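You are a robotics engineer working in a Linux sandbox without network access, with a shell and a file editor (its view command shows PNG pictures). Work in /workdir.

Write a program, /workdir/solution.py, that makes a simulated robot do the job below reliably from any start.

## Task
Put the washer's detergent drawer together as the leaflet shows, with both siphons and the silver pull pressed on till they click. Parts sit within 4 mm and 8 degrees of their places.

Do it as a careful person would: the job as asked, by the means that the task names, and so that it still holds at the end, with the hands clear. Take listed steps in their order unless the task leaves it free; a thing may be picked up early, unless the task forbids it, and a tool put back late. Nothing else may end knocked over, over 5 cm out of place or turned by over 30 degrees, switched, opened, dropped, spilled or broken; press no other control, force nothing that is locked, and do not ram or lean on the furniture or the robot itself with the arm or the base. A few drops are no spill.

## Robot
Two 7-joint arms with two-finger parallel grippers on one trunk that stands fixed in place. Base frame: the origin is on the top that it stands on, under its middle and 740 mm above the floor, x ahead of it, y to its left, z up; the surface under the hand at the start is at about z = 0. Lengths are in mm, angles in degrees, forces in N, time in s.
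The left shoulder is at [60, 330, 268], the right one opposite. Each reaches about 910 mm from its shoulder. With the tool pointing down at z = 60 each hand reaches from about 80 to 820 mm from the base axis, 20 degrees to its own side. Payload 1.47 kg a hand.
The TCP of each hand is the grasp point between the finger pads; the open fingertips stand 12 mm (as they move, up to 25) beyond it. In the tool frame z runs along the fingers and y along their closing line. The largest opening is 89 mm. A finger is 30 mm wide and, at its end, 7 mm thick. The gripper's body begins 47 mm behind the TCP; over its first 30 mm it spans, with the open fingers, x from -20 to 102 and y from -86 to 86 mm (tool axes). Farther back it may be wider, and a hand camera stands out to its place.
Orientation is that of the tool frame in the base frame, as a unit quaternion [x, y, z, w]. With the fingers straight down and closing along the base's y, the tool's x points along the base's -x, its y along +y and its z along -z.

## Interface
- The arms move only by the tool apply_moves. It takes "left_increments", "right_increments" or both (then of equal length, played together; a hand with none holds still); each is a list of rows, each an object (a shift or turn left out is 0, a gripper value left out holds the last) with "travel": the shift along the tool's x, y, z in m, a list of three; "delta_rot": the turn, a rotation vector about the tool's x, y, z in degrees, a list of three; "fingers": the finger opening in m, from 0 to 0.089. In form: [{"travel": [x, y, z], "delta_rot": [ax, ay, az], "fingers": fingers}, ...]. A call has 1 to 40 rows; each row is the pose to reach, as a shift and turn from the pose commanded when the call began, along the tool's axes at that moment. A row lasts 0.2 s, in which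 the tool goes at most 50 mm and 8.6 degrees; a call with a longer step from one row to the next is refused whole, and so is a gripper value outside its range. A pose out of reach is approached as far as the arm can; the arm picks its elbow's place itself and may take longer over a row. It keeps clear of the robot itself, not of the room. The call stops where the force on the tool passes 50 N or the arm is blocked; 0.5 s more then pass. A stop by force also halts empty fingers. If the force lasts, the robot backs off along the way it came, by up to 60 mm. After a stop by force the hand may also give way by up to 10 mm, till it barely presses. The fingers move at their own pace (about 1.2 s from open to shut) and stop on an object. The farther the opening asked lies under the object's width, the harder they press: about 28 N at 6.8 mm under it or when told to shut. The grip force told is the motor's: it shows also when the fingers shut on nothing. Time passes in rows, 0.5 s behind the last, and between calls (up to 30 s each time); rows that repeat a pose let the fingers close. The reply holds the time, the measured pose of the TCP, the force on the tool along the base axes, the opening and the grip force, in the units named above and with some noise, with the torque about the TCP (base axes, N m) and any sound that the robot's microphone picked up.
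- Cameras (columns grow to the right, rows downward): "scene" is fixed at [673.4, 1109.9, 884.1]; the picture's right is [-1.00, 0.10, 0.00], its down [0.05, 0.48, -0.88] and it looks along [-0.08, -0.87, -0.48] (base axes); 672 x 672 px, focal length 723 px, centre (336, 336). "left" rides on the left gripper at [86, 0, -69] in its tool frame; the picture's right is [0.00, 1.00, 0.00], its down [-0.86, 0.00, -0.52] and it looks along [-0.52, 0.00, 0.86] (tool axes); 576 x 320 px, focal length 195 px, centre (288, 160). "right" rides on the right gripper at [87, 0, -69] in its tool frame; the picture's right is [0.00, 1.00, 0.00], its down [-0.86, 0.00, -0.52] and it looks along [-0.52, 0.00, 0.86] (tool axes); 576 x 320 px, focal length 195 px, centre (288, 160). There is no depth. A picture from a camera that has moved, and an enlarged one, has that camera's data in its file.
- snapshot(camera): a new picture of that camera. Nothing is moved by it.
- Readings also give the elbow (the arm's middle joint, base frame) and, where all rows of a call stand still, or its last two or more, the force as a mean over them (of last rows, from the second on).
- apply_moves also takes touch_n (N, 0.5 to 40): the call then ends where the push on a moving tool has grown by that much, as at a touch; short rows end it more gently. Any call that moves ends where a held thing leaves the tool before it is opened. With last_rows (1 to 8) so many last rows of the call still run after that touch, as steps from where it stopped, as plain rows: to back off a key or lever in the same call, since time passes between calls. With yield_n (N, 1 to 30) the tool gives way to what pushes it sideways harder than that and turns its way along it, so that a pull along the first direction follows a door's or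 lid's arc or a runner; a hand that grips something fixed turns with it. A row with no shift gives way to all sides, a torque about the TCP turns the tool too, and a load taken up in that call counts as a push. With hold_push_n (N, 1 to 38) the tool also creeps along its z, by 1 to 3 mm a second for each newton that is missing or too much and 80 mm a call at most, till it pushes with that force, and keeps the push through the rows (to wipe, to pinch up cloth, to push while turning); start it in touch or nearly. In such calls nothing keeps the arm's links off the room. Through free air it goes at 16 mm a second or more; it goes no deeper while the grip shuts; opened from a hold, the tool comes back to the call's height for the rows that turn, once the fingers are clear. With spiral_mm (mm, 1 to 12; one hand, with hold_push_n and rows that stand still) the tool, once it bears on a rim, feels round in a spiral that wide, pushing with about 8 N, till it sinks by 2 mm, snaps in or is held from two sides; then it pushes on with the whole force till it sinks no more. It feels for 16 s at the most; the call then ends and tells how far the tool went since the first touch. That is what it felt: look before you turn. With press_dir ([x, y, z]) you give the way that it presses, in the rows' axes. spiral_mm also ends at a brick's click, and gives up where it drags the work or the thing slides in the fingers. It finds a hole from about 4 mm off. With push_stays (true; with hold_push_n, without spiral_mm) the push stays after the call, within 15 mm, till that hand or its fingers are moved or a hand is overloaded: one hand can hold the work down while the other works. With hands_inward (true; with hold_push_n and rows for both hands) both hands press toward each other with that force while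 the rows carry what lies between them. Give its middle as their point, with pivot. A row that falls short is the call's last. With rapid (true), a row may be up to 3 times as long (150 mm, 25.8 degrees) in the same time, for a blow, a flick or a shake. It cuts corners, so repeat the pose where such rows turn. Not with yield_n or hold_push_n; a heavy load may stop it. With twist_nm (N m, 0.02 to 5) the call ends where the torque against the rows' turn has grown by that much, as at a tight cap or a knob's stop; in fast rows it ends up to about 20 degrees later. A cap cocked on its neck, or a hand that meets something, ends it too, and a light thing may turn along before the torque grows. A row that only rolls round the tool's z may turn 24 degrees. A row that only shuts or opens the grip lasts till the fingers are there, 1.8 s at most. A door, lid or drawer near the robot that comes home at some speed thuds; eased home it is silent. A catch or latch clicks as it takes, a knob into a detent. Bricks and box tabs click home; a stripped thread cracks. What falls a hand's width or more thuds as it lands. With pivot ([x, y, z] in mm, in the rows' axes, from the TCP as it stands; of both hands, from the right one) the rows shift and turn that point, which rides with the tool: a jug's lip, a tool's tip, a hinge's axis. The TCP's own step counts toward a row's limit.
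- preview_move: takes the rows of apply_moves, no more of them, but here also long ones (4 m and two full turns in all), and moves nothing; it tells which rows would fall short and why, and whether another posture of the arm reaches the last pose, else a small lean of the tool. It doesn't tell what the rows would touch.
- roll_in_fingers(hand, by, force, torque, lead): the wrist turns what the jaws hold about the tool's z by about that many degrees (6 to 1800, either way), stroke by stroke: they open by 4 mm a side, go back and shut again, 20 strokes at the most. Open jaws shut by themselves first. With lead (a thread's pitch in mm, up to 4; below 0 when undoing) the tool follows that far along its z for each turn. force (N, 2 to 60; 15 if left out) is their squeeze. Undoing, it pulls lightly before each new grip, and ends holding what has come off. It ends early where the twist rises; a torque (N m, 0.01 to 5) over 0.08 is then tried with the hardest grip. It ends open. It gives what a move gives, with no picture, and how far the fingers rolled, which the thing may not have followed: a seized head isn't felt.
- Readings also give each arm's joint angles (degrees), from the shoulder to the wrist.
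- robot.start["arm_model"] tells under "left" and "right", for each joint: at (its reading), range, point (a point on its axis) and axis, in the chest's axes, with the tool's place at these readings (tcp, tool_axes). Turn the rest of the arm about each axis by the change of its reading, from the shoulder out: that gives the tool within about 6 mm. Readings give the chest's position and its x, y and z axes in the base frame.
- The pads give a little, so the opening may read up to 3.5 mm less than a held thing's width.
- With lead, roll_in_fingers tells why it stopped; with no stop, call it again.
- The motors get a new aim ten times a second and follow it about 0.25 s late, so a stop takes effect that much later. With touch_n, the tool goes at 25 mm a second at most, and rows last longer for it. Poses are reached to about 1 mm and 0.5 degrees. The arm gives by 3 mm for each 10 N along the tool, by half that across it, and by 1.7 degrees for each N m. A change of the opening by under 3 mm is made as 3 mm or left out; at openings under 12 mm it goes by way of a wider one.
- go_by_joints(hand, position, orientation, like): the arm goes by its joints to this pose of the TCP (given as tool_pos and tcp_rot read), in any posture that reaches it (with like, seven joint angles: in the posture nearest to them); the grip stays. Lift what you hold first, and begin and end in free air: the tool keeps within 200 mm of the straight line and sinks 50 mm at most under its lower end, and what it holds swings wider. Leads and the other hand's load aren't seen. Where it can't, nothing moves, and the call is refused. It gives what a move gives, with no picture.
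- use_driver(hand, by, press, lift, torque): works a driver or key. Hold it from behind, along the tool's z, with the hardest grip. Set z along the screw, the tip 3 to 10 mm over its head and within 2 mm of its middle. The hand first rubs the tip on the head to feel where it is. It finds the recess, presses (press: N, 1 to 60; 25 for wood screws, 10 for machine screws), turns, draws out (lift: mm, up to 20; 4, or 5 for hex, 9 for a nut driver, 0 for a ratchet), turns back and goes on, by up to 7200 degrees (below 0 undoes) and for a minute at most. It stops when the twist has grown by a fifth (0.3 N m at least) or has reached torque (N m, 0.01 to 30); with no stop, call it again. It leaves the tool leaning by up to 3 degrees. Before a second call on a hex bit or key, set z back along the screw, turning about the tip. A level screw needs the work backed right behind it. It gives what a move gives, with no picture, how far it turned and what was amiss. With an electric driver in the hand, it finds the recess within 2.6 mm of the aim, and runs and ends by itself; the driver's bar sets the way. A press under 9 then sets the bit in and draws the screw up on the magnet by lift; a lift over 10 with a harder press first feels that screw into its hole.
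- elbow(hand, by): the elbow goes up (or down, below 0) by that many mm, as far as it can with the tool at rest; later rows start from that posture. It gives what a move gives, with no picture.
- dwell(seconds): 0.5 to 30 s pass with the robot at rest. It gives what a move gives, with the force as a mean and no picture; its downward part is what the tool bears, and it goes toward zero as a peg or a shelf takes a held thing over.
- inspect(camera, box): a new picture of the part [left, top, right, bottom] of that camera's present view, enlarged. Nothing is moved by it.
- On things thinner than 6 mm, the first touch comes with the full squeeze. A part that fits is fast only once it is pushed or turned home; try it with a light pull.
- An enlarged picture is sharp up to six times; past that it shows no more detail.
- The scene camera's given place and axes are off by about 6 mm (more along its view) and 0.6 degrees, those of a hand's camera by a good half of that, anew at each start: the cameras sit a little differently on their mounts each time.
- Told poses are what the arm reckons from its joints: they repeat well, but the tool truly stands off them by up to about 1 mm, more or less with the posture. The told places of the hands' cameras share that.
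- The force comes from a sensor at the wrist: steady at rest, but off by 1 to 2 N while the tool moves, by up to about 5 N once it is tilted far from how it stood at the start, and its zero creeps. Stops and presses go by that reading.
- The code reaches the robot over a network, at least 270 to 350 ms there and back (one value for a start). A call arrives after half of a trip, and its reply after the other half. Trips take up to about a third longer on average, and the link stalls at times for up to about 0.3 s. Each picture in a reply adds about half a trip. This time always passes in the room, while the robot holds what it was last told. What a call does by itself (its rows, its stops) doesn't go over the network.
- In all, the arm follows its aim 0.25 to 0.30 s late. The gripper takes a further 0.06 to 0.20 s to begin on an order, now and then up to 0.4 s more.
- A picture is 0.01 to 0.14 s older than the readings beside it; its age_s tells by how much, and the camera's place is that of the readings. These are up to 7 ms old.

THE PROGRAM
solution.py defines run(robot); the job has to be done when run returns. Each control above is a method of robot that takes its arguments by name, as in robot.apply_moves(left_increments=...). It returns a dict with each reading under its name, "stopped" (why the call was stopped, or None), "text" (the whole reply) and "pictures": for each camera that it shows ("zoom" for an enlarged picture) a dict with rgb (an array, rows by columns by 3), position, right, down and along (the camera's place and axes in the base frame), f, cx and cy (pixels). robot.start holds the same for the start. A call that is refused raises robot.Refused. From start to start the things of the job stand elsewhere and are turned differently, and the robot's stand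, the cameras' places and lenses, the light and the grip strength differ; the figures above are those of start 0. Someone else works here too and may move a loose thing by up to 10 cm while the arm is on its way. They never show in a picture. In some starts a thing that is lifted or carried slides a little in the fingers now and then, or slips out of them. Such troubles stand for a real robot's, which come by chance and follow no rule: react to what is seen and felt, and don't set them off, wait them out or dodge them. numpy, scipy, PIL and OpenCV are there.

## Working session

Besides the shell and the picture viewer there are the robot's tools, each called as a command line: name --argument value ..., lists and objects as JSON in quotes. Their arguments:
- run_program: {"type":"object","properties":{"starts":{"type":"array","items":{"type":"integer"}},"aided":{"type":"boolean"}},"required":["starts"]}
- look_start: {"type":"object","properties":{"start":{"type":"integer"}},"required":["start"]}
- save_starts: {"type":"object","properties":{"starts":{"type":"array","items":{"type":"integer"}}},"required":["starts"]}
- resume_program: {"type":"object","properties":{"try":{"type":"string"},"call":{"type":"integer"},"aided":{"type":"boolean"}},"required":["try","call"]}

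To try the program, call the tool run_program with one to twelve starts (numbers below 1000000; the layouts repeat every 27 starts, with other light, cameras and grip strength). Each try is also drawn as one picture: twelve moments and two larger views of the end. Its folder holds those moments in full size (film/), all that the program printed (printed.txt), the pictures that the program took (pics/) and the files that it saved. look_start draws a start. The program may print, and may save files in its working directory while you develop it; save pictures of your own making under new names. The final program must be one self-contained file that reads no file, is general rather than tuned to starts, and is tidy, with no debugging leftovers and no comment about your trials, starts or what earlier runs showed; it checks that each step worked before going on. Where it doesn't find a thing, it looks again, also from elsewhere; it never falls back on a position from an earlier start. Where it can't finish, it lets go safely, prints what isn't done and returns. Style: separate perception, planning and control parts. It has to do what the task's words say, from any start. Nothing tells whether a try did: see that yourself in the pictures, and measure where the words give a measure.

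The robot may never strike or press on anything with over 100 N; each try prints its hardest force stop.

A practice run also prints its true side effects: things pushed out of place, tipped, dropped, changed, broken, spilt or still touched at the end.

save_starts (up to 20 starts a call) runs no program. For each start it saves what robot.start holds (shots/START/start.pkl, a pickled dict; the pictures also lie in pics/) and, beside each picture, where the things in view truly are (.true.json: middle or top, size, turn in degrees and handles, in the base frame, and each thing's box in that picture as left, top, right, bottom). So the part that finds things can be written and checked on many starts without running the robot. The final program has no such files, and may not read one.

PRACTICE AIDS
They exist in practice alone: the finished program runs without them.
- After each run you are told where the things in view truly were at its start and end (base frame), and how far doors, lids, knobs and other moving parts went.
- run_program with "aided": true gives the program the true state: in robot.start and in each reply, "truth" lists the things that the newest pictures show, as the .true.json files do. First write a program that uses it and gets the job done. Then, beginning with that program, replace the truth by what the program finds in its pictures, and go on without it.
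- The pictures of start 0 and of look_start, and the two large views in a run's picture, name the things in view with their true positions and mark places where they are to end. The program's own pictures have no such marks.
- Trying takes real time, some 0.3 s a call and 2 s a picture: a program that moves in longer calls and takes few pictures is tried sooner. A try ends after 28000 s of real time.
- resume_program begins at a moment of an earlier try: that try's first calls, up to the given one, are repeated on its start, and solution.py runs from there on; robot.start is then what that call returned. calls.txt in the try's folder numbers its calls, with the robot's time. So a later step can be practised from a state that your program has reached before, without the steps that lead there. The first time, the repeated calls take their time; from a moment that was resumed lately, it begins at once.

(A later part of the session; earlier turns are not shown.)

```bash
cd /workdir && cat src/look.py src/hand.py
```

```text
class Lookout:
    """Takes the cameras where they show the things, and keeps the scene up to date."""

    def __init__(self, arms, scene):
        self.arms, self.scene = arms, scene

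    def overview(self, aside=0):
        """Pictures of the whole table from high above."""
        views = []
        for hand, side in zip(self.arms.hands, (1, -1)):
            reach = self.arms.reach(hand)
            for x, y, z, pitch in ((430, 150, 480, -12), (620, 130, 450, -15), (630, 380, 440, -30)):
                tool = pose((x - aside, side * (y + aside), z), tool_down(180, pitch) @ CAMERA[:3, :3]) @ inverse(CAMERA)
                if self._go_to_any(reach, [(tool, reach.posture(tool)[0])]):
                    views.append(hand.picture())
        return views

    def _go_to_any(self, reach, stations):
        """Takes the hand to the first of the stations that it gets to."""
        for tool, posture in itertools.islice(stations, 3):
            if posture is not None and reach.route(tool, posture, reach.hand.skin(NARROW)):
                self.arms.go(reach, tool, posture, NARROW)
                return True
        return False

    def circle(self, hand, thing, distance, count, variety=-0.1):
        """Takes a hand round a thing, and yields at each place from which its camera shows it."""
        reach, others, earlier = self.arms.reach(hand), self.scene.known(thing), []
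        top = apply(thing.pose, thing.shape.skin)
        top = top[top[:, 2] >= np.median(top[:, 2])][::max(1, len(top) // 60)]

        def hiding(eye):
            hidden = [t.shape.pierced(apply(inverse(t.pose), eye), apply(inverse(t.pose), top + 2 * Z)) for t in others]
            return np.any(hidden, axis=0).mean() > 0.35

        for _ in range(count):
            if self._go_to_any(reach, plan_view(reach, thing.middle, distance, earlier, hand.skin(NARROW), hiding, variety)):
                earlier.append(hand.tool @ CAMERA)
                yield

    def around(self, thing, distance, count=3):
        """Wide pictures of a thing from several sides."""
        hand = self.arms.nearest(thing.middle)
        return [hand.picture() for _ in self.circle(hand, thing, distance, count)]

    def find(self, thing, views, centre=TABLE_MIDDLE, radius=550):
        """Searches pictures for a thing and notes it if they bear it out well enough."""
        floors = (4, 40) if isinstance(thing, Part) and radius < 200 else (4,) if isinstance(thing, Part) else (0,)
        hints = [] if thing.pose is None else [thing.pose]
        at, share = search(thing, views, centre, radius, self.scene.known(thing), floors, hints) if views else (None, 0)
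        log("find", thing.name, radius, share, [round(r[0], 2) for r in DEBUG[:4]], truth(thing, at))  # dev
        if share > 0.3:
            self.scene.put(thing, at)
        return share

    def calibrate(self, hand):
        """Learns from the shell how the hand's camera sits and what white looks like in it."""
        shell = self.scene.shell
        for distance in (260, 290, 240):
            wide, close = [], []
            for _ in self.circle(hand, shell, distance, 4, 0.3):
                wide.append(hand.picture())
                if np.linalg.norm(wide[-1].camera[:3, 3] - shell.middle) > 300:
                    close.append(hand.picture(shell.middle, shell.shape.radius))
            at = fit(shell.shape, shell.pose, wide + close, (10, 10, 0.3, 0.1, 0.1, 3),
                     (6, 6, 4, 4, 2.5, 2.5, 1.5, 1, 0.7, 0.5, 0.4), hands=[hand])
            shares = [support(shell.shape, at, [view])[0] for view in wide]
            log("calibrate", hand.name, shares, twist_between(np.eye(4), hand.mount), truth(shell, at))  # dev
            if len(wide) > 2 and min(shares) > 0.45:
                self.scene.put(shell, at)
                whites = [view.chroma()[view.silhouette(shell.shape.solids, at, 0) & view.clear] for view in wide]
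                hand.white = np.median(np.vstack(whites), axis=0)
                return wide
            hand.mount = np.eye(4)
            self.find(shell, self.around(shell, 330, 2), shell.middle, 200)
        raise Setback(f"the {hand.name} camera doesn't show the shell well")

    def survey(self):
        """Finds everything on the table."""
        scene, overview = self.scene, self.overview()
        for thing in (*scene.boards, scene.shell, scene.leaflet):
            if self.find(thing, overview) < 0.35:
                overview += self.overview(70)
                if self.find(thing, overview) < 0.3:
                    raise Setback(f"the {thing.name} isn't to be seen")
        self.arms.choose_homes()
        views = []
        for hand in reversed(self.arms.hands):
            views += self.calibrate(hand)
            for board in scene.boards:
                if hand is self.arms.nearest(board.middle):
                    views += self.around(board, 270)
        self._tell_boards_apart(views)
        self.find(scene.leaflet, overview, scene.leaflet.middle, 30)
        self.recheck(views, (*scene.boards, scene.leaflet))
        doubtful = [part for part in scene.parts
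                    if self.find(part, views, part.board.middle, 240) < 0.5 and self.find(part, views) < 0.55]
        for part in doubtful:
            self.locate(part)

    def _tell_boards_apart(self, views):
        boards, others = self.scene.boards, self.scene.known(*self.scene.boards)
        places = [board.middle for board in boards]
        ways = [[search(board, views, place, 40, others, (0,)) for board, place in zip(boards, order)]
                for order in (places, places[::-1])]
        log("boards", [[share for _, share in way] for way in ways])  # dev
        for board, (at, _) in zip(boards, max(ways, key=lambda way: sum(share for _, share in way))):
            board.pose = at

    def locate(self, thing):
        """Looks closely at a thing; where it isn't, looks around that place and then all over."""
        loose, wide = isinstance(thing, Part), []
        for attempt in range(4):
            if attempt == 1 and wide:
                self.find(thing, wide + self.around(thing, 280, 2), thing.middle, 170)
            elif attempt or thing.pose is None:
                views = [view for place in (*self.scene.boards, self.scene.shell) for view in self.around(place, 220 + 40 * attempt)]
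                self.find(thing, views + (self.overview() if attempt > 2 else []))
            if thing.pose is not None:
                hand, before, close = self.arms.nearest(thing.middle), thing.pose, []
                for _ in self.circle(hand, thing, max(190, 2.2 * thing.shape.radius), 3):
                    close.append(hand.picture(thing.middle, thing.shape.radius + 22))
                wide = [hand.picture()]
                if self.find(thing, close, thing.middle, 25 if loose else 130) > (0.6 if loose else 0.42):
                    return wide + [self.arms.other(hand).picture()]
                self.scene.put(thing, before)
        raise Setback(f"the {thing.name} isn't to be seen")

    def recheck(self, views, things):
        """Follows those of the things that the pictures no longer show in their places."""
        for thing in things:
            share, count = support(thing.shape, thing.pose, views, self.scene.known(thing), 1.5)
            log("recheck" if count <= 40 or share >= 0.33 else "MOVED", thing.name, share, count, truth(thing, thing.pose))  # dev
            if count > 40 and share < 0.33:
                self.locate(thing)

    def glance(self, hand, thing, target, radius, play):
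        """A thing's pose as one picture from where the hand is corrects it, or None if it isn't there."""
        at, share = refit(thing.shape, thing.pose, hand.picture(target, radius), play, self.scene.known(thing))
        log("glance", thing.name, share, twist_between(thing.pose, at), truth(thing, at))  # dev
        return at if share > 0.42 else None

    def held(self, hand):
        """Where the tool is in the frame of the part that it holds."""
        part, grip = hand.part, hand.grip
        hold, share = fit_held(part, hand.picture(part.middle, part.shape.radius + 4), grip.hold, self.scene.known())
        log("held", share, hand.width, twist_between(inverse(grip.hold) @ pose(part.shape.middle), inverse(hold) @ pose(part.shape.middle)), truth(part, hand.tool @ inverse(hold)))  # dev
        if not hand.pinches(grip.width):
            raise Setback("it is no longer in the fingers")
        distance, by = gap(hold, grip.hold)
        if share > 0.3 and (distance > 2 or by > 4):
            hand.bear(part, replace(grip, hold=hold))
        return hold if share > 0.3 else grip.hold


# ======================================================================================================================
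# Control
# ======================================================================================================================
class Setback(Exception):
    """A step didn't work out."""


class Hand:
    """One arm with its gripper and camera."""

    def __init__(self, robot, name):
        self.robot, self.name = robot, name
        self.arm = Arm(robot.start["arm_model"][name], np.array(robot.start["chest position"]))
        self.mount, self.white = np.eye(4), np.float32([0.02, -0.07])
        self.part = self.grip = None
        self.snaps = 0
        self._note(robot.start)
        self.home = self.joints
        self.lens = View(robot.start["pictures"][name], self)

    def _note(self, reply):
        self.tool = pose(reply[f"{self.name}_tool_pos"], Rotation.from_quat(reply[f"{self.name}_tcp_rot"]).as_matrix())
        self.joints = np.array(reply[f"{self.name}_joint angles"])
        self.width = reply[f"{self.name}_width"]
        self.force = np.array(reply[f"{self.name}_wrist_force"])
        self.snaps += any(sound in str(reply.get("heard")) for sound in ("snap", "click"))
        if self.part:
            self.part.pose = self.tool @ inverse(self.grip.hold)
        return reply

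    def bear(self, part, grip):
        """Notes what the fingers hold, and how."""
        self.part, self.grip = part, grip
        part.held, part.pose = True, self.tool @ inverse(grip.hold)

    def forget_load(self):
        if self.part:
            self.part.held, self.part, self.grip = False, None, None

    def pinches(self, width):
        """Whether the shut fingers stand as far apart as something of this width keeps them."""
        return max(width - 4.5, 1.2) < self.width < width + 1.5

    def skin(self, opening=None):
        """Points on the hand and its load, in the tool frame; of empty fingers also at another opening."""
        if self.part:
            return np.vstack([hand_skin(round(self.width)), apply(inverse(self.grip.hold), self.part.shape.skin)])
        return np.vstack([hand_skin(round(width)) for width in {self.width, opening or self.width}])

    def picture(self, target=None, radius=None):
        """A picture of all that the camera sees, or one enlarged to a radius around a target."""
        lens = self.lens
        if target is not None:
            target = apply(lens.tool @ inverse(self.tool), target)
            half = np.clip(radius / lens.grain(target) / lens.size[1], 1 / 12, 1 / 2) * lens.size
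            middle = np.clip(lens.project(target), half, lens.size - half)
        if target is None or half[1] > 0.45 * lens.size[1]:
            reply = self.robot.snapshot(camera=self.name)
        else:
            reply = self.robot.inspect(camera=self.name, box=np.r_[middle - half, middle + half].round().astype(int).tolist())
        return View(next(iter(reply["pictures"].values())), self)

    def run(self, twists, opening=None, **options):
        """Plays rows, each a shift and turn from the present pose, along the base's axes."""
        rows = []
        for twist in twists:
            travel, spin = np.reshape(twist, (2, 3)) @ self.tool[:3, :3]
            rows.append({"travel": (travel / 1000).tolist(), "delta_rot": spin.tolist()})
            if opening is not None:
                rows[-1]["fingers"] = float(np.clip(opening, 0, FULL_OPENING)) / 1000
        return self._note(self.robot.apply_moves(**{f"{self.name}_increments": rows}, **options))

    def slide(self, goal, step=20.0, **options):
        """Goes to a pose in a straight line, by rows of about this length; tells why it was stopped, if it was."""
        twist = twist_between(self.tool, goal)
        count = int(np.clip(np.ceil(max(np.linalg.norm(twist[:3]) / step, np.linalg.norm(twist[3:]) / 5)), 1, 40))
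        return self.run([twist * (k + 1) / count for k in range(count)], **options)["stopped"]

    def rise(self, by, step=15.0, **options):
        return self.slide(shifted(self.tool, by * Z), step, **options)

    def settle(self, goal, spots, tolerance):
        """Comes down on a pose till the spots that ride with the tool are right; tiny moves alone would stick."""
        for _ in range(6):
            miss = apply(goal, spots) - apply(self.tool, spots)
            if np.abs(miss * (1, 1, 0.3)).max() < tolerance:
                break
            twist = twist_between(self.tool, goal)
            if np.linalg.norm(twist[:3]) > 25 or np.linalg.norm(twist[3:]) > 6:
                reason = self.slide(shifted(goal, 8 * Z), 5, touch_n=6)
            else:
                reason = self.run([twist + np.r_[0, 0, height, 0, 0, 0] for height in (8, 8, 5, 2, 0)])["stopped"]
            if reason:
                raise Setback(f"the approach was {reason}")
        log("settled", _, np.abs(miss).max(axis=0))  # dev

    def set_fingers(self, opening):
        self.run([np.zeros(6)] * 2, opening)

    def swing(self, posture, splits=3):
        """Goes to a posture by the joints; a leg of the way that is refused is made in halves."""
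        for stop in self.arm.stops(self.joints, posture):
            tool = self.arm.forward(stop)[0]
            try:
                reply = self.robot.go_by_joints(hand=self.name, position=tool[:3, 3].tolist(), like=stop.tolist(),
                                                orientation=Rotation.from_matrix(tool[:3, :3]).as_quat().tolist())
            except self.robot.Refused as refusal:
                log("refused", refusal, self.joints, stop)  # dev
                if not splits:
                    raise Setback("the arm finds no way there") from refusal
                self.swing((self.joints + stop) / 2, splits - 1)
                self.swing(stop, splits - 1)
                continue
            if self._note(reply)["stopped"]:
                raise Setback(f"the swing was {reply['stopped']}")
            if np.abs(self.joints - stop).max() > 15: log("off posture", self.joints, stop)  # dev


class Arms:
    """Moves the hands through free air, one at a time."""

    def __init__(self, robot, scene):
        self.scene = scene
        self.hands = Hand(robot, "left"), Hand(robot, "right")

    def other(self, hand):
        return self.hands[hand is self.hands[0]]

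    def loaded(self):
        return next((hand for hand in self.hands if hand.part), None)

    def nearest(self, point):
        return min(self.hands, key=lambda hand: np.linalg.norm(hand.arm.shoulder - point))

    def reach(self, hand, *but):
        return Reach(hand, self.other(hand), Terrain(self.scene.known(*but)))

    def reaches(self, hand, *but):
        first = self.reach(hand, *but)
        return first, Reach(self.other(hand), hand, first.terrain)

    def clear_the_way(self):
        """Lifts both hands over everything and takes them to their sides, from where they overlook the table."""
        for hand in self.hands:
            hand.rise(max(0, 350 - hand.tool[2, 3]), 40, opening=NARROW)
        self.choose_homes()
        for hand in self.hands:
            hand.swing(hand.home)

    def choose_homes(self):
        """Parks each hand as far out as its shoulder is free to turn."""
        for hand, side in zip(self.hands, (1, -1)):
            reach = self.reach(hand)
            options = [reach.posture(pose((320, side * y, 360), tool_down(-side * 115))) for y in range(480, 200, -40)]
            hand.home = options[np.argmin([cost + k / 3 for k, (_, cost) in enumerate(options)])][0]

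    def park(self, hand):
        if np.abs(hand.joints - hand.home).max() > 15:
            self._travel(self.reach(hand), hand.arm.forward(hand.home)[0], hand.home, hand.skin())

    def go_over(self, reach, tool, posture, opening=None):
        """Takes a hand over the things to a pose, or to above it; empty fingers take on the opening there."""
        hand = reach.hand
        self.park(self.other(hand))
        self._travel(reach, tool, posture, hand.skin(opening))
        if opening is not None and not hand.part and abs(opening - hand.width) > 2:
            hand.set_fingers(opening)
        if hand.tool[2, 3] > tool[2, 3] + 110:
            hand.slide(shifted(tool, 90 * Z), 30)

    def go(self, reach, tool, posture, opening=None):
        self.go_over(reach, tool, posture, opening)
        if reach.hand.tool[2, 3] > tool[2, 3] + 3 and reach.hand.slide(tool, 5, touch_n=6):
            raise Setback("something is in the way")

    @staticmethod
    def _travel(reach, tool, posture, skin):
        hand = reach.hand
        for _ in range(4):
            route = reach.route(tool, posture, skin)
            if route and route[0][2, 3] < hand.tool[2, 3] + 3:
                for stop in route[1]:
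                    hand.swing(stop)
                return
            if reason := hand.slide(shifted(route[0], Z) if route else shifted(hand.tool, 40 * Z), 20):
                raise Setback(f"the lift was {reason}")
        raise Setback("the arm finds no way there")
```

```bash
cd /workdir && cat src/grasp.py src/room.py src/scene.py
```

```text
REGRIP = 8.0  # what setting a part down on the way costs, against steep tools, tight berths and strained postures


@dataclass
class Grip:
    """A way to hold a part: the tool's pose in the part's frame, and the part's width between the pads."""
    hold: np.ndarray
    width: float
    cost: float = 0.0
    skims: bool = False  # the part is so flat that the fingertips have to feel for what it lies on
    mishaps: int = 0


@dataclass
class Goal:
    """A pose for a part, and the heights over it from which the part may be let go."""
    pose: np.ndarray
    cost: float = 0.0
    drops: tuple = (0,)
    is_seat: bool = False


@dataclass
class Berth:
    """Where the tool stands to take a part, to let it go or to push it."""
    tool: np.ndarray
    opening: float
    cost: float
    goal: Goal = None
    drop: float = 0.0
    posture: np.ndarray = None


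@dataclass
class Transfer:
    reach: Reach
    grip: Grip
    taking: Berth
    leaving: Berth
    cost: float


def cheapest(options):
    return min(filter(None, options), key=lambda option: option.cost, default=None)


def lean(grip, at):
    """How far the tool leans when it holds a part that is in this pose."""
    return angle(at[:3, :3] @ grip.hold[:3, 2], -Z)


def finger_axes(part, pinch):
    """The tool's axes, in the part's frame, for each way to come at a pinch from above; and how awkward that way is."""
    up = part.pose[2, :3]
    spins = np.degrees(np.arctan2(-up[0], up[1])) + np.arange(0, 180, 15) if part.twins > 2 and not pinch.axis[2] else [0]
    for spin, flip in itertools.product(spins, SIDES):
        closing = flip * turn(Z, spin) @ pinch.axis
        slope = abs(up @ closing)
        for roll in np.arange(-180, 180, 7.5) if slope < (0.3 if part.twins > 2 else 0.75) else ():
            ahead = turn(closing, roll) @ (-Y if pinch.axis[2] else -Z)
            if (tilt := angle(ahead, -up)) < 63:
                yield np.c_[cross(closing, ahead), closing, ahead], (tilt / 35) ** 2 + 6 * slope


def grips(part):
    """The ways to take hold of a part as it lies; those like ways that were tried before cost more."""
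    up, found = part.pose[2, :3], []
    for pinch in part.pinches:
        tip, height = fingertip(pinch.width), up @ pinch.spot - (part.shape.skin @ up).min()
        for axes, cost in finger_axes(part, pinch):
            tool = part.pose @ pose(pinch.spot - tip * axes[:, 2], axes)
            cost += pinch.cost + 3 * sum(np.max(gap(tool, earlier)) < 25 for earlier in part.tried)
            for depth, aside in itertools.product(pinch.depths, (0, -6, 6, -11, 11)):
                overlap = 0.6 * (max(pinch.depths) - depth) + (aside / 8) ** 2
                found.append(Grip(pose(pinch.spot + axes @ (aside, 0, depth - tip), axes), pinch.width, cost + overlap))
            if height < 8 and abs(up @ axes[:, 1]) < 0.15:
                corner = np.clip(-100 * up @ axes[:, 0], -15, 15), 0, tip
                hold = pose(pinch.spot + (4 - height) * up - axes @ corner, axes)
                found.append(Grip(hold, pinch.width, cost + 2, skims=True))
    return found


def roomiest(terrain, tool, width, fouls=lambda opening: False):
    """The berth with the opening that leaves the fingers most room, or None if they would touch something."""
    options = []
    for play in (8, 5, 3):
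        opening = round(np.clip(width + 2 * play, 14, FULL_OPENING))
        room = min(play, terrain.leeway(apply(tool, np.vstack([hand_skin(opening), hand_skin(round(width), True)]))))
        if room and not fouls(opening):
            options.append(Berth(tool, opening, 6 / room))
            if room == play:
                break
    return cheapest(options)


def reachable(reach, berth):
    """The berth with the arm's posture, if the arm gets there straight down from above."""
    posture, cost = reach.posture(berth.tool)
    if posture is None or reach.posture(shifted(berth.tool, 80 * Z), posture)[1] > 2.5:
        return None
    return replace(berth, posture=posture, cost=berth.cost + cost)


def plan_taking(reach, part, grip):
    def nearest(points):
        points = apply(grip.hold, points)
        return part.shape.distance(points[np.linalg.norm(points - part.shape.middle, axis=1) < part.shape.radius + 9]).min()

    berth = roomiest(reach.terrain, part.pose @ grip.hold, grip.width, lambda opening: nearest(hand_skin(opening)) < 1.5)
    return berth and nearest(hand_skin(round(grip.width + 3), True)) > 0.8 and reachable(reach, berth)


def plan_leaving(reach, grip, goals):
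    """The best berth from which a part that is held in this grip comes to one of the goals."""
    lowest = apply(goals[0].pose @ grip.hold, hand_skin(round(grip.width)))[:, 2].min() if goals else 0
    berths = []
    for goal in goals[:300]:
        options = []
        for drop in (d for d in goal.drops if d + lowest > 1):
            if berth := roomiest(reach.terrain, shifted(goal.pose, drop * Z) @ grip.hold, grip.width):
                options.append(replace(berth, goal=goal, drop=drop, cost=berth.cost + goal.cost + drop / 6))
                if berth.cost <= 2:
                    break
        berths += [cheapest(options)] if options else []
        if len(berths) > 40:
            break
    within_reach = filter(None, (reachable(reach, berth) for berth in sorted(berths, key=lambda b: b.cost)))
    return cheapest(itertools.islice(within_reach, 8))


def passable(part, transfer):
    """Whether the arm finds a way to the part, and on from there with it."""
    reach, grip, taking, leaving = transfer.reach, transfer.grip, transfer.taking, transfer.leaving
    loaded = np.vstack([hand_skin(round(grip.width)), apply(inverse(grip.hold), part.shape.skin)])
    return (reach.route(taking.tool, taking.posture, hand_skin(taking.opening))
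            and reach.route(leaving.tool, leaving.posture, loaded, (taking.tool, taking.posture)))


def plan_transfer(reach, part, goals, steepness):
    """The best way to take a part to one of the goals; a tool that leans there by `steepness` costs one unit."""
    def least(grip):
        grazing = _ramp(unit(goals[0].pose[:3, :3] @ apply(grip.hold, CAMERA[:3, 3]))[2], 0.65, 0.3)
        return grip.cost + (lean(grip, goals[0].pose) / steepness) ** 2 + 2 * grazing

    found, tried = [], collections.Counter()
    for grip in sorted((g for g in grips(part) if lean(g, goals[0].pose) < 70), key=least) if goals else ():
        kind = grip.hold[:3, :3].round(2).tobytes(), grip.width
        if found and (least(grip) + 2 > cheapest(found).cost or tried.total() > 30):
            break
        if tried[kind] < 3 and (taking := plan_taking(reach, part, grip)):
            tried[kind] += 1
            if leaving := plan_leaving(reach, grip, goals):
                found.append(Transfer(reach, grip, taking, leaving, least(grip) + taking.cost + leaving.cost))
    return next((t for t in sorted(found, key=lambda t: t.cost)[:4] if passable(part, t)), None)


def seats(part):
    """The goals at which a part is fitted."""
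    drops = tuple(range(0, max(int(part.lead_in) - 9, 1), 4))
    return [Goal(part.base.pose @ pose(part.seat, turn(Z, 360 * k / part.twins)), 0, drops, True) for k in range(part.twins)]


def misfit(part):
    """How far a part is from its seat: aside, above, and in its turn."""
    local = inverse(part.base.pose) @ part.pose
    x, y, z = apply(local, part.shape.middle) - part.shape.middle - part.seat
    spins = [0, 180][:part.twins] if part.twins < 3 else [yaw_of(local)]
    return np.hypot(x, y), z, min(gap(local, pose(rot=turn(Z, spin)))[1] for spin in spins)


def seated(part):
    aside, above, by = misfit(part)
    return aside < 2.5 and abs(above) < 2.8 and by < 5


def engaged(part):
    aside, above, by = misfit(part)
    return aside < 4 and -4 < above < max(part.lead_in - 2, 6) and by < 10


def free_spots(terrain, part, rest, boards):
    """Goals at which a part lies on a board in a given way, those with most room around them first."""
    goals, shape = [], part.shape
    ring = 50 * unit([v for v in itertools.product((-1, 0, 1), (-1, 0, 1), (0,))])
    for yaw in range(0, 360, 30):
        rot = turn(Z, yaw) @ rest
        body = (shape.skin[::3] - shape.middle) @ rot.T
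        lift = -((shape.skin - shape.middle) @ rot[2]).min()
        for board, x, y in itertools.product(boards, range(-75, 76, 25), range(-100, 101, 25)):
            middle = np.r_[apply(board.pose, (x, y, 0))[:2], BOARD_TOP + lift]
            if terrain.height(middle + 1.2 * body).min() > BOARD_TOP - 1 > terrain.height(middle + body, 12).max() - 2:
                crowding = np.abs(terrain.height(middle + ring, 26) - BOARD_TOP).mean() / 10
                way = np.linalg.norm(middle - part.pose[:3, 3])
                goals.append(Goal(pose(middle - rot @ shape.middle, rot), crowding + np.hypot(x, y) / 100 + way / 150, (0, 3)))
    return sorted(goals, key=lambda goal: goal.cost)


def plan_setting_down(reach, part, grip, boards):
    """A berth from which a held part comes to lie on a board, in the way that leans the tool least."""
    rests = [rest @ turn(Z, 360 * k / part.twins) for rest in part.rests for k in range(part.twins)]
    for rest in sorted((r for r in rests if lean(grip, pose(rot=r)) < 70), key=lambda r: lean(grip, pose(rot=r)))[:3]:
        if berth := plan_leaving(reach, grip, free_spots(reach.terrain, part, rest, boards)):
            return berth
    return None


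def plan_for_either(reaches, part, goals, steepness):
    """The best transfer; the second arm is considered where the first has no easy one."""
    best = plan_transfer(reaches[0], part, goals, steepness)
    if best and best.cost - best.leaving.goal.cost < 6:
        return best
    second = plan_transfer(reaches[1], part, goals, steepness)
    return cheapest([best, second and replace(second, cost=second.cost + 2)])


def plan_uprighting(reaches, part, boards):
    """A transfer to the part's seat, or to stand it on a board where that would take too steep a tool."""
    direct = plan_for_either(reaches, part, seats(part), 30 if part.twins > 2 or part.pose[2, 2] < 0.5 else 15)
    if (direct and direct.cost < REGRIP + 5) or part.pose[2, 2] > 0.9 or part.ribbed:
        return direct
    spots = [replace(goal, cost=goal.cost + REGRIP) for goal in free_spots(reaches[0].terrain, part, np.eye(3), boards)]
    return cheapest([direct, plan_for_either(reaches, part, spots, 30)])


def plan_step(reaches, part, boards):
    """The next transfer of a part; one that lies awkwardly is first laid where, and so that, it can be taken up well."""
    best, resting = plan_uprighting(reaches, part, boards), part.eased(part.pose)
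    turned = [rest @ turn(Z, spin) for rest in part.rests[1:] for spin in (0, 180)[:part.twins]
              if rest[2, 2] > resting[2, 2] + 0.3]
    for rot in (resting, *turned):
        if best and best.cost < 3 * REGRIP + 4:
            break
        spots, tried = free_spots(reaches[0].terrain, part, rot, boards), []
        for goal in spots if plan_for_either(reaches, part, spots, 30) else ():
            if len(tried) < 16 and all(distance > 90 or by > 40 for distance, by in (gap(goal.pose, t) for t in tried)):
                tried.append(goal.pose)
                now = plan_for_either(reaches, part, [goal], 30)
                if then := now and plan_uprighting(reaches, replace(part, pose=goal.pose), boards):
                    best = cheapest([best, replace(now, cost=now.cost + then.cost + REGRIP)])
                    if then.cost < 2 * REGRIP + 4:
                        return best
    return best


def plan_poke(reach, tip, headings, path=(np.zeros(3),)):
    """The best berth for shut fingers that point down at a spot and go on by each of the path's shifts."""
    berths = []
    for heading in headings:
        tool = pose(tip + fingertip(0) * Z, tool_down(heading))
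        room = min(reach.terrain.leeway(apply(shifted(tool, by), hand_skin(0))) for by in path)
        berths.append(room and reachable(reach, Berth(tool, 0, 6 / room)))
    return cheapest(berths)


def plan_toppling(reach, pull):
    """A berth and a level push from there that tip the pull, which leans on its lip, over its front leg."""
    ahead, leg = unit(pull.pose[:3, 1] * (1, 1, 0)), apply(pull.pose, (0, -10.8, 0))
    push = 30 * ahead
    return plan_poke(reach, leg + 26 * Z - 28 * ahead, yaw_of(pull.pose) + np.array([0, 180]), (0 * push, push / 2, push)), push


TRAVEL_HEIGHT = 84  # over every part, wherever it may have been put


class Terrain:
    """A height map of things, which are thereby solid down to the table, and copies of it widened by margins."""
    MARGINS = (0, 1, 2, 3, 5, 8, 12, 18, 26)
    CORNER, SIZE = np.array([-150, -800]), np.array([1200, 1600])

    def __init__(self, things):
        top = np.zeros(self.SIZE, np.float32)
        for thing in things:
            for solid in thing.shape.solids:
                self._draw(top, solid, thing.pose)
        self.maps = {0: top}
        for inner, outer in zip(self.MARGINS, self.MARGINS[1:]):
            disc = cv2.getStructuringElement(cv2.MORPH_ELLIPSE, (2 * (outer - inner) + 1,) * 2)
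            self.maps[outer] = cv2.dilate(self.maps[inner], disc)

    def _draw(self, top, solid, at):
        cells = self._cells(apply(at, solid.skin(400.0)))
        low, high = np.maximum(np.min(cells, axis=1) - 2, 0), np.minimum(np.max(cells, axis=1) + 3, self.SIZE)
        x, y = np.ogrid[low[0]:high[0], low[1]:high[1]]
        normals, offsets = solid.planes()
        normals = normals @ at[:3, :3].T
        above, below = np.inf, -np.inf
        for normal, offset in zip(normals, offsets + normals @ at[:3, 3]):
            room = offset - normal[0] * (x + self.CORNER[0]) - normal[1] * (y + self.CORNER[1])
            if normal[2] >= 0:
                above = np.minimum(above, room / (normal[2] + 1e-9))
            else:
                below = np.maximum(below, room / normal[2])
        patch = top[low[0]:high[0], low[1]:high[1]]
        np.maximum(patch, np.where(above > below, above, 0), out=patch)

    def _cells(self, points):
        return tuple(np.clip((points[..., k] - self.CORNER[k] + 0.5).astype(int), 0, self.SIZE[k] - 1) for k in (0, 1))

    def height(self, points, margin=0):
        return self.maps[margin][self._cells(points)]

    def headroom(self, points, margin=0):
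        """The least height of the points over what lies within the margin around them."""
        return (points[..., 2] - self.height(points, margin)).min(axis=-1)

    def leeway(self, points):
        """The widest margin that the points keep sideways, or 0 if they touch something."""
        cells, kept = self._cells(points), 0
        for margin in self.MARGINS[1:6]:
            if (points[:, 2] - self.maps[margin][cells]).min() < 1.5:
                break
            kept = margin
        return kept


class Reach:
    """Where one arm can go among the things, the robot's columns and mast, and the other arm, which is parked."""
    UNDERSIDE = unit([v for v in itertools.product((-1, 0, 1), (-1, 0, 1), (-1, 0)) if any(v)])

    def __init__(self, hand, other, terrain):
        self.hand, self.arm, self.terrain = hand, hand.arm, terrain
        # Till the tall leaflet has been found, the shoulder's housing is kept turned away from the table.
        self.least_turn = -180 if terrain.maps[0].max() > 200 else 20
        columns = [np.r_[h.arm.shoulder[:2], z] for h in (hand, other) for z in (30, 110, 190, 270)]
        columns += [(-20, 0, z) for z in range(30, 700, 80)]
        self.balls = np.vstack([columns, other.arm.forward(other.home)[1]])
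        self.radii = np.r_[np.full(len(columns), 70), Arm.BALL_RADII]

    def clearance(self, postures):
        """How far the links of each posture keep from the things and from the rest of the robot."""
        balls, housing = self.arm.forward(postures)[1], self.arm.housing(postures)
        margins = Terrain.MARGINS[::-1]
        shoulder = np.select([self.terrain.headroom(housing, m) > 3 for m in margins], [2 * m - 10 for m in margins], -10)
        underside = Arm.BALL_RADII[:9, None, None] * self.UNDERSIDE
        underside[:2, :, 2] *= 0.75  # the upper arm is wider than it is thick
        gaps = np.linalg.norm(balls[:, :, None] - self.balls, axis=-1) - Arm.BALL_RADII[:, None] - self.radii
        gaps[:, :5, :4] = np.inf
        links = self.terrain.headroom(balls[:, :9, None] + underside, 18).min(axis=1)
        return np.min([shoulder, links, gaps.min(axis=(1, 2))], axis=0)

    def off_robot(self, points):
        return (np.linalg.norm(points[..., None, :] - self.balls, axis=-1) > self.radii + 5).all()

    def posture(self, tool, near=None):
        """The best free posture for a tool pose, and its cost: with the elbow up, or else close to `near`."""
        q = self.arm.inverse(tool, 10.0 if near is None else 4.0)
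        q = q[(q[:, 0] > self.least_turn) & (np.abs(q[:, 2]) < 95) & (q[:, 3] > 12) & (q[:, 3] < 160)]
        if not len(q) or not self.off_robot(apply(tool, hand_skin(FULL_OPENING)[::12])):
            return None, np.inf
        if near is None:
            balls = self.arm.forward(q)[1]
            line, elbow = unit(balls[:, 7] - self.arm.shoulder), balls[:, 2] - self.arm.shoulder
            side = unit(cross(Z, line))
            swivel = np.degrees(np.arctan2((elbow * side).sum(1), (elbow * cross(line, side)).sum(1)))
            cost = (swivel / 20) ** 2 + (q[:, 2] / 90) ** 2 + (q[:, 4] / 110) ** 2 + np.abs(q - self.hand.joints).sum(axis=1) / 300
            cost += np.clip([np.abs(q[:, 6]) - 140, 35 - q[:, 3], 30 - q[:, 5]], 0, None).sum(axis=0) / 12
        else:
            cost = np.abs(q - near).max(axis=1) / 20
        best = np.argsort(cost)[:30]
        room = self.clearance(q[best])
        cost = np.where((room > 8) & (cost[best] < 5), cost[best] + (near is None) * _ramp(room, 40, 0) * 3, np.inf)
        return (q[best[cost.argmin()]], cost.min()) if np.isfinite(cost.min()) else (None, np.inf)

    def sweep_clear(self, start, end, skin):
        """Whether the arm, and the points that ride with its tool, pass high and free from one posture to another."""
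        path = np.linspace(start, end, int(np.abs(end - start).max() / 2) + 2)
        tools, room = self.arm.forward(path)[0], self.clearance(path)
        points = skin @ tools[:, :3, :3].transpose(0, 2, 1) + tools[:, None, :3, 3]
        return (points[..., 2].min() > TRAVEL_HEIGHT and (self.terrain.headroom(points, 26) > 22).all()
                and (room > min(5, room[0] - 2)).all() and self.off_robot(points[1:, ::8]))

    def route(self, goal, posture, skin, origin=None):
        """The lowest free way to a tool pose, if any: a pose to rise to, and the postures from there to above the goal."""
        here, joints = origin or (self.hand.tool, self.hand.joints)
        for vias in ([], [self.hand.home]):
            for level in TRAVEL_HEIGHT + np.array([3, 12, 25, 50, 90, 140, 200, 260]):
                risen, over = (shifted(t, max(0, level - apply(t, skin)[:, 2].min()) * Z) for t in (here, goal))
                start, strain = self.posture(risen, joints) if risen[2, 3] > here[2, 3] else (joints, 0)
                end, stretch = self.posture(over, posture)
                stops = [start] + vias + [end]
                if np.isfinite(strain + stretch) and all(self.sweep_clear(a, b, skin) for a, b in zip(stops, stops[1:])):
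                    return risen, stops[1:]
        return None


def tool_down(heading, pitch=0.0):
    """The tool pointing down with its camera facing `heading`; a pitch tips the fingers the way that it faces."""
    return turn(Z, heading) @ turn(Y, 180 - pitch)


def plan_view(reach, target, distance, earlier, skin, hiding, variety):
    """A tool pose and posture that show the target from another side than the earlier camera poses did.

    With a `variety` over 0 the camera is to be turned differently as well; below 0 the wrist is spared.
    """
    here, options = reach.hand.tool @ CAMERA, []
    for heading, pitch in itertools.product(range(0, 360, 30), (-30, -15, 0, 15, 30)):
        rot = tool_down(heading, pitch) @ CAMERA[:3, :3]
        for across, down, extra in itertools.product((-0.6, 0, 0.6), (-0.35, 0), (0, 60, 140)):
            sight = rot @ unit([across, down, 1])
            if sight[2] > -0.66:
                continue
            fresh = min([np.linalg.norm(sight - unit(target - c[:3, 3])) + max(variety, 0) * np.linalg.norm(rot - c[:3, :3])
                         for c in earlier], default=-sight[2])
            score = min(fresh, 0.8 + 3 * max(variety, 0)) + min(variety, 0) * np.linalg.norm(rot - here[:3, :3])
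            options.append((score - extra / 250 - abs(pitch) / 400, pose(target - (distance + extra) * sight, rot)))
    for _, camera in sorted(options, key=lambda option: -option[0]):
        tool = camera @ inverse(CAMERA)
        points = apply(tool, skin)
        if points[:, 2].min() > TRAVEL_HEIGHT + 3 and reach.terrain.headroom(points, 26) > 30 and not hiding(camera[:3, 3]):
            posture, cost = reach.posture(tool)
            if cost < 4:
                yield tool, posture


class Scene:
    """What is known of where the things are."""

    def __init__(self):
        self.shell, (self.leaflet, *self.boards), self.parts = drawer()

    def known(self, *but):
        """The things that have been found and aren't in a hand."""
        things = self.leaflet, *self.boards, self.shell, *(part for part in self.parts if not part.held)
        return [thing for thing in things if thing.pose is not None and thing not in but]

    def put(self, thing, at):
        """Notes a thing's pose; what is fitted to it goes along."""
        for part in self.parts:
            if part.fitted and part.base is thing:
                self.put(part, at @ inverse(thing.pose) @ part.pose)
        thing.pose = at


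def refit(shape, guess, view, play, others, axes=np.eye(3)):
    """A well-known pose as one more picture corrects it, and its support."""
    at = fit(shape, guess, [view], play, (2, 2, 1.4, 1, 0.7, 0.5, 0.4), others, axes, trust=30)
    return at, support(shape, at, [view], others, 0.4)[0]


def fit_held(part, view, hold, others):
    """How the part sits in the fingers, where it can have sunk or, if that doesn't fit, slid and swung; with its support."""
    tool = view.tool
    pads, guess, down = tool @ pose((0, 0, fingertip(10) - 6)), tool @ inverse(hold), -unit(tool[2, :3] * (1, 0, 1))
    sinkings = [(pose(by * down), (1, 1, 1, 0.7, 1.2, 0.7), by / 150) for by in (0, 3, 6, 9)]
    slidings = [(pose((x, 0, z), turn(Y, swing)), (3, 1, 3, 0.7, 5, 0.7), 0.12 + np.linalg.norm([x, z, swing / 2]) / 200)
                for x, z, swing in itertools.product((0, -4, 4, -9, 9), (0, -4, 4, 9), (0, -10, 10))]
    results = []
    for changes in (sinkings, slidings):
        for change, play, doubt in changes:
            at, share = refit(part.shape, pads @ change @ inverse(pads) @ guess, view, play, others, tool[:3, :3])
            results.append((share - doubt, inverse(at) @ tool, share))
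        _, hold, share = max(results, key=lambda result: result[0])
        if share > 0.55:
            break
    return hold, share
```

```bash
cd /workdir && cat src/parts.py src/kin.py
```

```text
# ======================================================================================================================
# The things of the job
# ======================================================================================================================
SIDES = (-1, 1)
BOARD_TOP = 8
TABLE_MIDDLE = np.array([450, 0])


def _both(low, high):
    return (low, high), (-low, -high)


def _tube(outer, inner, zs, bevel):
    """The four walls of a rectangular tube, given by its outer and inner half sizes."""
    return ([Box((-outer[0], outer[0]), ys, zs, bevel) for ys in _both(inner[1], outer[1])]
            + [Box(xs, (-inner[1], inner[1]), zs, bevel) for xs in _both(inner[0], outer[0])])


def _shell():
    """Its frame: x across the lanes, y from the front wall to the posts, z up from its underside."""
    solids = _tube((85, 115), (82, 112), (0, 40), 0.3) + [Box((-82, 82), (-112, 112), (0, 4))]
    solids += [Box((x, x + 3), (-112, 112), (3, 40)) for x in (-18, 35)]
    for y, walls in ((70, (-82, -22)), (2, (-82, -22)), (-25, (38, 78))):
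        solids += [Box((x, x + 4), (y + s * 2.6, y + s * 5.6), (3, 38), 0.5) for x in walls for s in SIDES]
    solids += [Box((-15, 35), (y - 1.5, y + 1.5), (27, 40), 0.5) for y in (-102.8, -13.2)]
    solids += [Box((x, x + 4), (-101.3, -14.7), (3, 33)) for x in (-15, 31)]
    solids += [Box((-70, -30), (y - 1.5, y + 1.5), (3, 12), 0.5) for y in (-85.3, -30.7)]
    for x, y, r in ((10, 78, 5), (60, 55, 7)):
        solids += [Rod(x, y, r, (8, 35), 1.5), Rod(x, y, r + 3.5, (3, 8))]
    return Shape(solids + [Box((3, 17), (23, 27), (3, 32), 0.8)])


def _board(half_width, rails):
    """A wooden board with rails, each given as middle, half length, half thickness and top."""
    return Shape([Box((-half_width, half_width), (-130, 130), (0, BOARD_TOP))]
                 + [Box((x - a, x + a), (y - b, y + b), (BOARD_TOP, top)) for x, y, a, b, top in rails], 6.0)


def _leaflet():
    sheet = Box((-210, 210), (0, 3), (0, 301), at=pose((0, -98, 4), turn(X, -30)))
    return Shape([sheet, Box((-210, 210), (-95, 96), (0, 2))], 8.0)


def _siphon(radius):
    return Shape([Rod(0, 0, radius, (0, 38), 0.2), Rod(0, 0, radius + 1.8, (38, 48), 1.2)], 2.0)


def _flap(half_width):
    return Shape([Box((-half_width, half_width), (-1.9, 1.9), (0, 53.6), 0.8)], 2.5)


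def _sieve():
    frame = [Box(xs, (-1.9, 1.9), (0, 53.6), 0.6) for xs in _both(24, 31)]
    frame += [Box((-25, 25), (-1.9, 1.9), zs, 0.6) for zs in ((0, 4.5), (38, 53.6))]
    return Shape(frame + [Box((-25, 25), (-0.5, 0.5), (4, 39))], 2.5)


def _catch():
    return Shape(_tube((10.6, 5.75), (7.6, 2.75), (0, 36), 0.3) + [Box((-13, 13), (-8, 8), (36, 48), 1.4)], 2.0)


def _cup():
    return Shape(_tube((30.5, 25), (27.5, 22), (0, 48), (1, 1, 4.3)) + [Box((-27.5, 27.5), (-22, 22), (0, 3))])


def _cover():
    return Shape([Box((-24.3, 24.3), (-42.5, 42.5), (0, 4)), Box((-3, 3), (-16, 16), (4, 22), 1.0)], 2.5)


def _panel():
    """Its back face lies in y = 0, with the hooks behind it."""
    solids = [Box((-95, 95), (-14, 0), (0, 58), 1.0)]
    solids += [Box(xs, (-14, 0), (55, 70), 1.0) for xs in _both(50.2, 95)]
    for xs in _both(61, 81):
        solids += [Box(xs, (0, 7.7), (40, 45), 0.5), Box(xs, (4.2, 7.7), (20, 41), 0.5)]
    return Shape(solids)


def _pull():
    """A channel that opens downward, with its lip toward -y."""
    legs = [Box((-49, 49), ys, (0, 12)) for ys in _both(7.8, 10.8)]
    return Shape(legs + [Box((-49, 49), (-10.8, 10.8), (10, 22), 1.5), Box((-40, 40), (-20.8, -9), (17, 22), 1.5)], 2.5)


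@dataclass(eq=False)
class Pinch:
    """Two opposite faces to hold a part by: a spot midway between them, their normal and their distance."""
    spot: tuple
    axis: np.ndarray
    width: float
    cost: float = 0.0
    depths: tuple = (2, 4, 6)  # how far the fingertips may go past the spot


@dataclass(eq=False)
class Thing:
    name: str
    shape: Shape
    colour: str
    rests: tuple = (np.eye(3),)  # the ways that it can lie, the handiest first
    twins: int = 1  # it looks the same at so many turns about its z
    pose: np.ndarray = None

    @property
    def middle(self):
        return apply(self.pose, self.shape.middle)

    def eased(self, at):
        """The rotation of a pose, eased into the nearest way that the thing can lie."""
        spins = np.linspace(0, 360, self.twins if self.twins < 3 else 120, endpoint=False)
        ups = [at[:3, :3] @ turn(Z, spin) @ rest[2] for rest in self.rests for spin in spins]
        up = max(ups, key=lambda v: v[2])
        return turn(unit(cross(up, Z)), angle(up, Z)) @ at[:3, :3]


@dataclass(eq=False)
class Part(Thing):
    pinches: list = field(default_factory=list)
    board: Thing = None  # on or near which it is laid out
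    base: Thing = None  # what it is fitted to
    seat: tuple = (0, 0, 0)  # in the frame of its base
    lead_in: float = 0.0  # how far over its seat it begins to engage
    stand_off: tuple = (0, 0, 0)  # where it passes beside its seat on the way down to there
    crown: tuple = None  # where to press it, if not on the middle of its top
    clicks: bool = False
    ribbed: bool = False  # only some ribs tell its top from its bottom
    tried: list = field(default_factory=list)  # the tool poses at which it was to be taken so far
    held: bool = False
    stuck: bool = False
    clicked: bool = False
    fitted: bool = False


def drawer():
    """The shell, the things that stand around it, and the parts in the order of the leaflet."""
    up, lying, over = np.eye(3), turn(X, 90), turn(X, 180)

    def siphon(colour, radius, seat):
        pinches = [Pinch((0, 0, 42), X, 2 * radius + 3.6, 0, (3, 5, 7))]
        pinches += [Pinch((0, 0, z), X, 2 * radius, 2, (3, 5, 7)) for z in (21, 9)] + [Pinch((0, 0, 24), Z, 48, 6)]
        return Part(f"{colour} siphon", _siphon(radius), colour, (up, turn(X, 87), over), 24,
                    pinches=pinches, seat=seat, lead_in=27, clicks=True)

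    def flap(name, colour, shape, seat):
        half = shape.high[0]
        pinches = [Pinch((0, 0, 46), Y, 3.8), Pinch((0, 0, 26.8), Z, 53.6, 6, (0, 3, 6))]
        pinches += [Pinch((s * (half - 8), 0, z), Y, 3.8, 4) for s in SIDES for z in (46, 8)]
        pinches += [Pinch((0, 0, z), X, 2 * half, cost, (0, 3, 6)) for z, cost in ((45, 5), (27, 6), (9, 7))]
        return Part(name, shape, colour, (up, lying, turn(Y, 90)), 2, pinches=pinches, seat=seat, lead_in=36, ribbed=True)

    catch_pinches = [Pinch((x, 0, 42), Y, 16, abs(x) / 4) for x in (0, -8, 8)]
    catch_pinches += [Pinch((0, y, 42), X, 26, 1 + abs(y) / 2) for y in (0, -4, 4)]
    catch_pinches += [Pinch((0, 0, z), axis, width, 5) for z in (20, 8) for axis, width in ((X, 21.2), (Y, 11.5))]
    catch_pinches += [Pinch((x, 0, 24), Z, 48, 7) for x in (0, -6, 6)]
    cup_pinches = [Pinch((0, 0, 40), Y, 50), Pinch((0, 0, 40), X, 61, 1), Pinch((0, 0, 10), Y, 50, 6)]
    cup_pinches += [Pinch((0, s * 23.5, 41), Y, 3, 3) for s in SIDES] + [Pinch((s * 29, 0, 41), X, 3, 4) for s in SIDES]
    panel_pinches = [Pinch((x, -7, 50), Y, 14, abs(x) / 12) for x in (0, -25, 25)]
    panel_pinches += [Pinch((s * 72.6, -7, 64), X, 44.8, 7, (-4, -2, 0, 3)) for s in SIDES]
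    panel_pinches += [Pinch((0, -7, 29), Z, 58, 6)] + [Pinch((s * 80, -7, 35), Z, 70, 8) for s in SIDES]
    pull_pinches = [Pinch((0, -5, 19.5), Y, 31.6, 0, (6, 9, 12)), Pinch((0, -17.5, 19.5), X, 80, 4, (1, 2.5, 4)),
                    Pinch((0, -6, 11), Z, 22, 1)]
    parts = [
        siphon("pink", 10.8, (60, 55, 8)),
        siphon("blue", 8.8, (10, 78, 8)),
        Part("release catch", _catch(), "green", (up, turn(X, 87), turn(Y, 86), over), 2, seat=(10, 25, 4), lead_in=28,
             pinches=catch_pinches),
        flap("orange flap", "orange", _flap(21), (60, -25, 4)),
        flap("teal flap", "teal", _flap(31), (-50, 2, 4)),
        flap("dark sieve", "dark", _sieve(), (-50, 70, 4)),
        Part("slotted cover", _cover(), "yellow", (up, turn(Y, 25), turn(Y, 138)), 2, seat=(10, -58, 33), lead_in=7,
             pinches=[Pinch((0, 0, 16), X, 6), Pinch((0, 0, 13), Y, 32, 4), Pinch((0, 0, 2), X, 48.6, 8),
                      *(Pinch((x, 0, 2), Y, 85, 9) for x in (0, -15, 15))]),
        Part("gel cup", _cup(), "purple", (up, lying, turn(Y, 90), over), 2, seat=(-50, -58, 4), lead_in=36,
             pinches=cup_pinches),
        Part("front panel", _panel(), "white", (up, lying, turn(X, -90)), seat=(0, -114.9, 1), lead_in=20, stand_off=(0, -3.5, 0),
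             crown=(0, -7, 58), pinches=panel_pinches),
        Part("silver pull", _pull(), "silver", (up, turn(X, -90), turn(X, 55), over), seat=(0, -7, 48), lead_in=22,
             pinches=pull_pinches, clicks=True)]
    insert_rails = [(-50, -85 + s * 4.5, 15, 2, 22) for s in SIDES] + [(50, y, 25, 3, 16) for y in (50, 100)]
    panel_rails = [(x, -75 + s * 4.5, 20, 2, 22) for x in (-50, 50) for s in SIDES]
    panel_rails += [(0, y, 50, 2.5, 22) for y in (85, 105)]
    around = [Thing("leaflet", _leaflet(), "white"), Thing("insert board", _board(100, insert_rails), "wood"),
              Thing("panel board", _board(105, panel_rails), "wood")]
    shell = Thing("shell", _shell(), "white")
    for part in parts:
        part.board = around[2 if part.colour in ("teal", "dark", "white", "silver") else 1]
        part.base = parts[-2] if part is parts[-1] else shell
    return shell, around, parts


CAMERA = pose((86, 0, -69), np.c_[Y, (-0.857, 0, -0.516), (-0.516, 0, 0.857)])
FULL_OPENING = 89.0
NARROW = 14  # the opening at which the fingers hide least


def fingertip(width):
    """How far the fingertips stand beyond the tool point at this opening."""
    return 24.6 - 55 + np.sqrt(55 ** 2 - (width / 2 - 9.5) ** 2)


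def finger_solids(width):
    half, tip, solids = width / 2, fingertip(width), []
    for x, y0, y1, z0, z1 in ((15, 0, 7, 0, 39), (7.5, 6, 12, 9, 40), (13, 2, 17, 39, 54), (13, -4, 45, 54, 82)):
        solids += [Box((-x, x), ys, (tip - z1, tip - z0)) for ys in _both(half + y0, half + y1)]
    return solids


def finger_links(width):
    """What else of the gripper shows in its own camera."""
    half, tip = width / 2, fingertip(width)
    links = [Box((-11, 11), ys, (max(tip - 70, -50), tip - 45)) for ys in _both(half - 4, half + 36)]
    return links + [Box((10, 31), (-55, 55), (-50, -45))]


@functools.cache
def gripper_shape(width):
    return Shape(finger_solids(width)[:6] + finger_links(width))


@functools.cache
def hand_skin(width, tips_only=False):
    """Points on the gripper, its camera and the wrist, in the tool frame."""
    tips = [s.skin(4.0) for s in finger_solids(width)[:4]]
    body = [Box((-23, 31), (-55, 55), (-150, -45)), Box((-62, -23), (-21, 21), (-129, -76)),
            Box((69, 116), (-19, 19), (-104, -60)), Box((31, 90), (-15, 15), (-128, -84)), Rod(0, 0, 48, (-260, -140))]
    return np.vstack(tips if tips_only else tips + [s.skin(10.0) for s in finger_solids(width)[4:] + body])


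# ======================================================================================================================
# Planning
# ======================================================================================================================
def _spin(axis, angles):
    """Rotation matrices about the y (1) or z (2) axis for an array of angles in radians."""
    i, j = (axis + 1) % 3, (axis + 2) % 3
    out = np.zeros(np.shape(angles) + (3, 3))
    out[..., axis, axis] = 1
    out[..., i, i] = out[..., j, j] = np.cos(angles)
    out[..., j, i] = np.sin(angles)
    out[..., i, j] = -out[..., j, i]
    return out


class Arm:
    """Kinematics of one arm, whose joints turn about z, y, z, y, z, y, z when it stands straight up."""
    BALL_RADII = np.array([80, 80, 85, 65, 62, 60, 60, 68, 60, 52, 58, 58])

    def __init__(self, model, chest):
        points, axes = np.array(model["point"] + [model["tcp"]]), unit(model["axis"])
        tool = np.array(model["tool_axes"]).T
        for j, reading in enumerate(model["at"]):
            undo = turn(axes[j], -reading)
            points[j + 1:] = (points[j + 1:] - points[j]) @ undo.T + points[j]
            axes[j + 1:], tool = axes[j + 1:] @ undo.T, undo @ tool
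        self.signs, self.tool = np.round(axes.sum(axis=1)), np.round(tool)
        self.shoulder = points[0] + chest
        self.upper, self.fore, self.hand = points[3] - points[0], points[4] - points[3], points[7] - points[4]
        self.limits = np.array(model["range"]).T

    def forward(self, postures):
        """Tool poses and the centres of the balls that wrap the links, for an array of postures."""
        q = np.radians(postures) * self.signs
        r3 = _spin(2, q[..., 0]) @ _spin(1, q[..., 1]) @ _spin(2, q[..., 2])
        r4 = r3 @ _spin(1, q[..., 3])
        r6 = r4 @ _spin(2, q[..., 4]) @ _spin(1, q[..., 5])
        elbow = self.shoulder + r3 @ self.upper
        wrist = elbow + r4 @ self.fore
        tools = np.tile(np.eye(4), q.shape[:-1] + (1, 1))
        tools[..., :3, :3], tools[..., :3, 3] = r6 @ _spin(2, q[..., 6]) @ self.tool, wrist + r6 @ self.hand
        balls = [self.shoulder + (elbow - self.shoulder) * s for s in (0.3, 0.65, 1)]
        balls += [wrist - r4[..., 2] * back for back in (280, 210, 140, 70, 0)]
        balls += [tools[..., :3, 3] - tools[..., :3, 2] * back for back in (260, 205, 140, 85)]
        return tools, np.stack(balls, axis=-2)

    def stops(self, start, end):
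        """Postures on the way from one to another, so close together that the robot takes the direct way between them."""
        path = np.linspace(start, end, 21)
        tcp = self.forward(path)[0][:, :3, 3]
        bow = np.linalg.norm(tcp - np.linspace(tcp[0], tcp[-1], 21), axis=1).max()
        if bow < 110 and tcp[:, 2].min() > tcp[[0, -1], 2].min() - 30 and np.abs(end - start).max() < 160:
            return [end]
        # With the upper arm upright two joints are in line, and the posture that the robot picks is uncertain.
        middle = path[max(range(6, 15), key=lambda k: min(abs(path[k, 1]), 15) - abs(k - 10))]
        return self.stops(start, middle) + self.stops(middle, end)

    def housing(self, postures):
        """Points on the shoulder's housing, which stands out to the inner side."""
        q = np.radians(postures) * self.signs
        ring = _spin(1, np.radians(np.arange(0, 360, 30))) @ (47 * X)
        points = np.vstack([ring + (0, y * self.signs[0], z) for y in (45, 70, 90, 110, 128) for z in (0, 60, 120)])
        return self.shoulder + points @ (_spin(2, q[..., 0]) @ _spin(1, q[..., 1])).swapaxes(-1, -2)

    def inverse(self, tool, spare=6.0):
        """All postures (sampled over the last joint) that reach a tool pose and keep `spare` off the joints' ends."""
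        q7 = np.radians(np.arange(-174, 175, 3.0))
        r6 = tool[:3, :3] @ self.tool.T @ _spin(2, -q7)
        wrist = tool[:3, 3] - self.shoulder - r6 @ self.hand
        a, b = np.linalg.norm(self.upper), np.linalg.norm(self.fore)
        found = []
        with np.errstate(invalid="ignore"):
            bend = np.arccos(((wrist ** 2).sum(1) - a * a - b * b) / (2 * a * b))
            q4 = bend + np.arctan2(*self.upper[::2]) - np.arctan2(*self.fore[::2])
            w4 = _spin(1, -q4) @ self.upper + self.fore
            w6 = np.einsum("nji,nj->ni", r6, wrist)
            for branch, flip in itertools.product((-1, 1), repeat=2):
                q6 = branch * np.arccos(w4[:, 2] / np.hypot(w6[:, 0], w6[:, 2])) - np.arctan2(w6[:, 0], w6[:, 2])
                u = np.einsum("nij,nj->ni", _spin(1, q6), w6)
                q5 = np.arctan2(0, w4[:, 0]) - np.arctan2(u[:, 1], u[:, 0])
                r3 = r6 @ _spin(1, -q6) @ _spin(2, -q5) @ _spin(1, -q4)
                q1 = np.arctan2(flip * r3[:, 1, 2], flip * r3[:, 0, 2])
                q3 = np.arctan2(flip * r3[:, 2, 1], -flip * r3[:, 2, 0])
                found.append(np.c_[q1, flip * np.arccos(r3[:, 2, 2]), q3, q4, q5, q6, q7])
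            q = (np.degrees(np.vstack(found)) * self.signs + 180) % 360 - 180
            return q[((q > self.limits[0] + spare) & (q < self.limits[1] - spare)).all(axis=1)]
```

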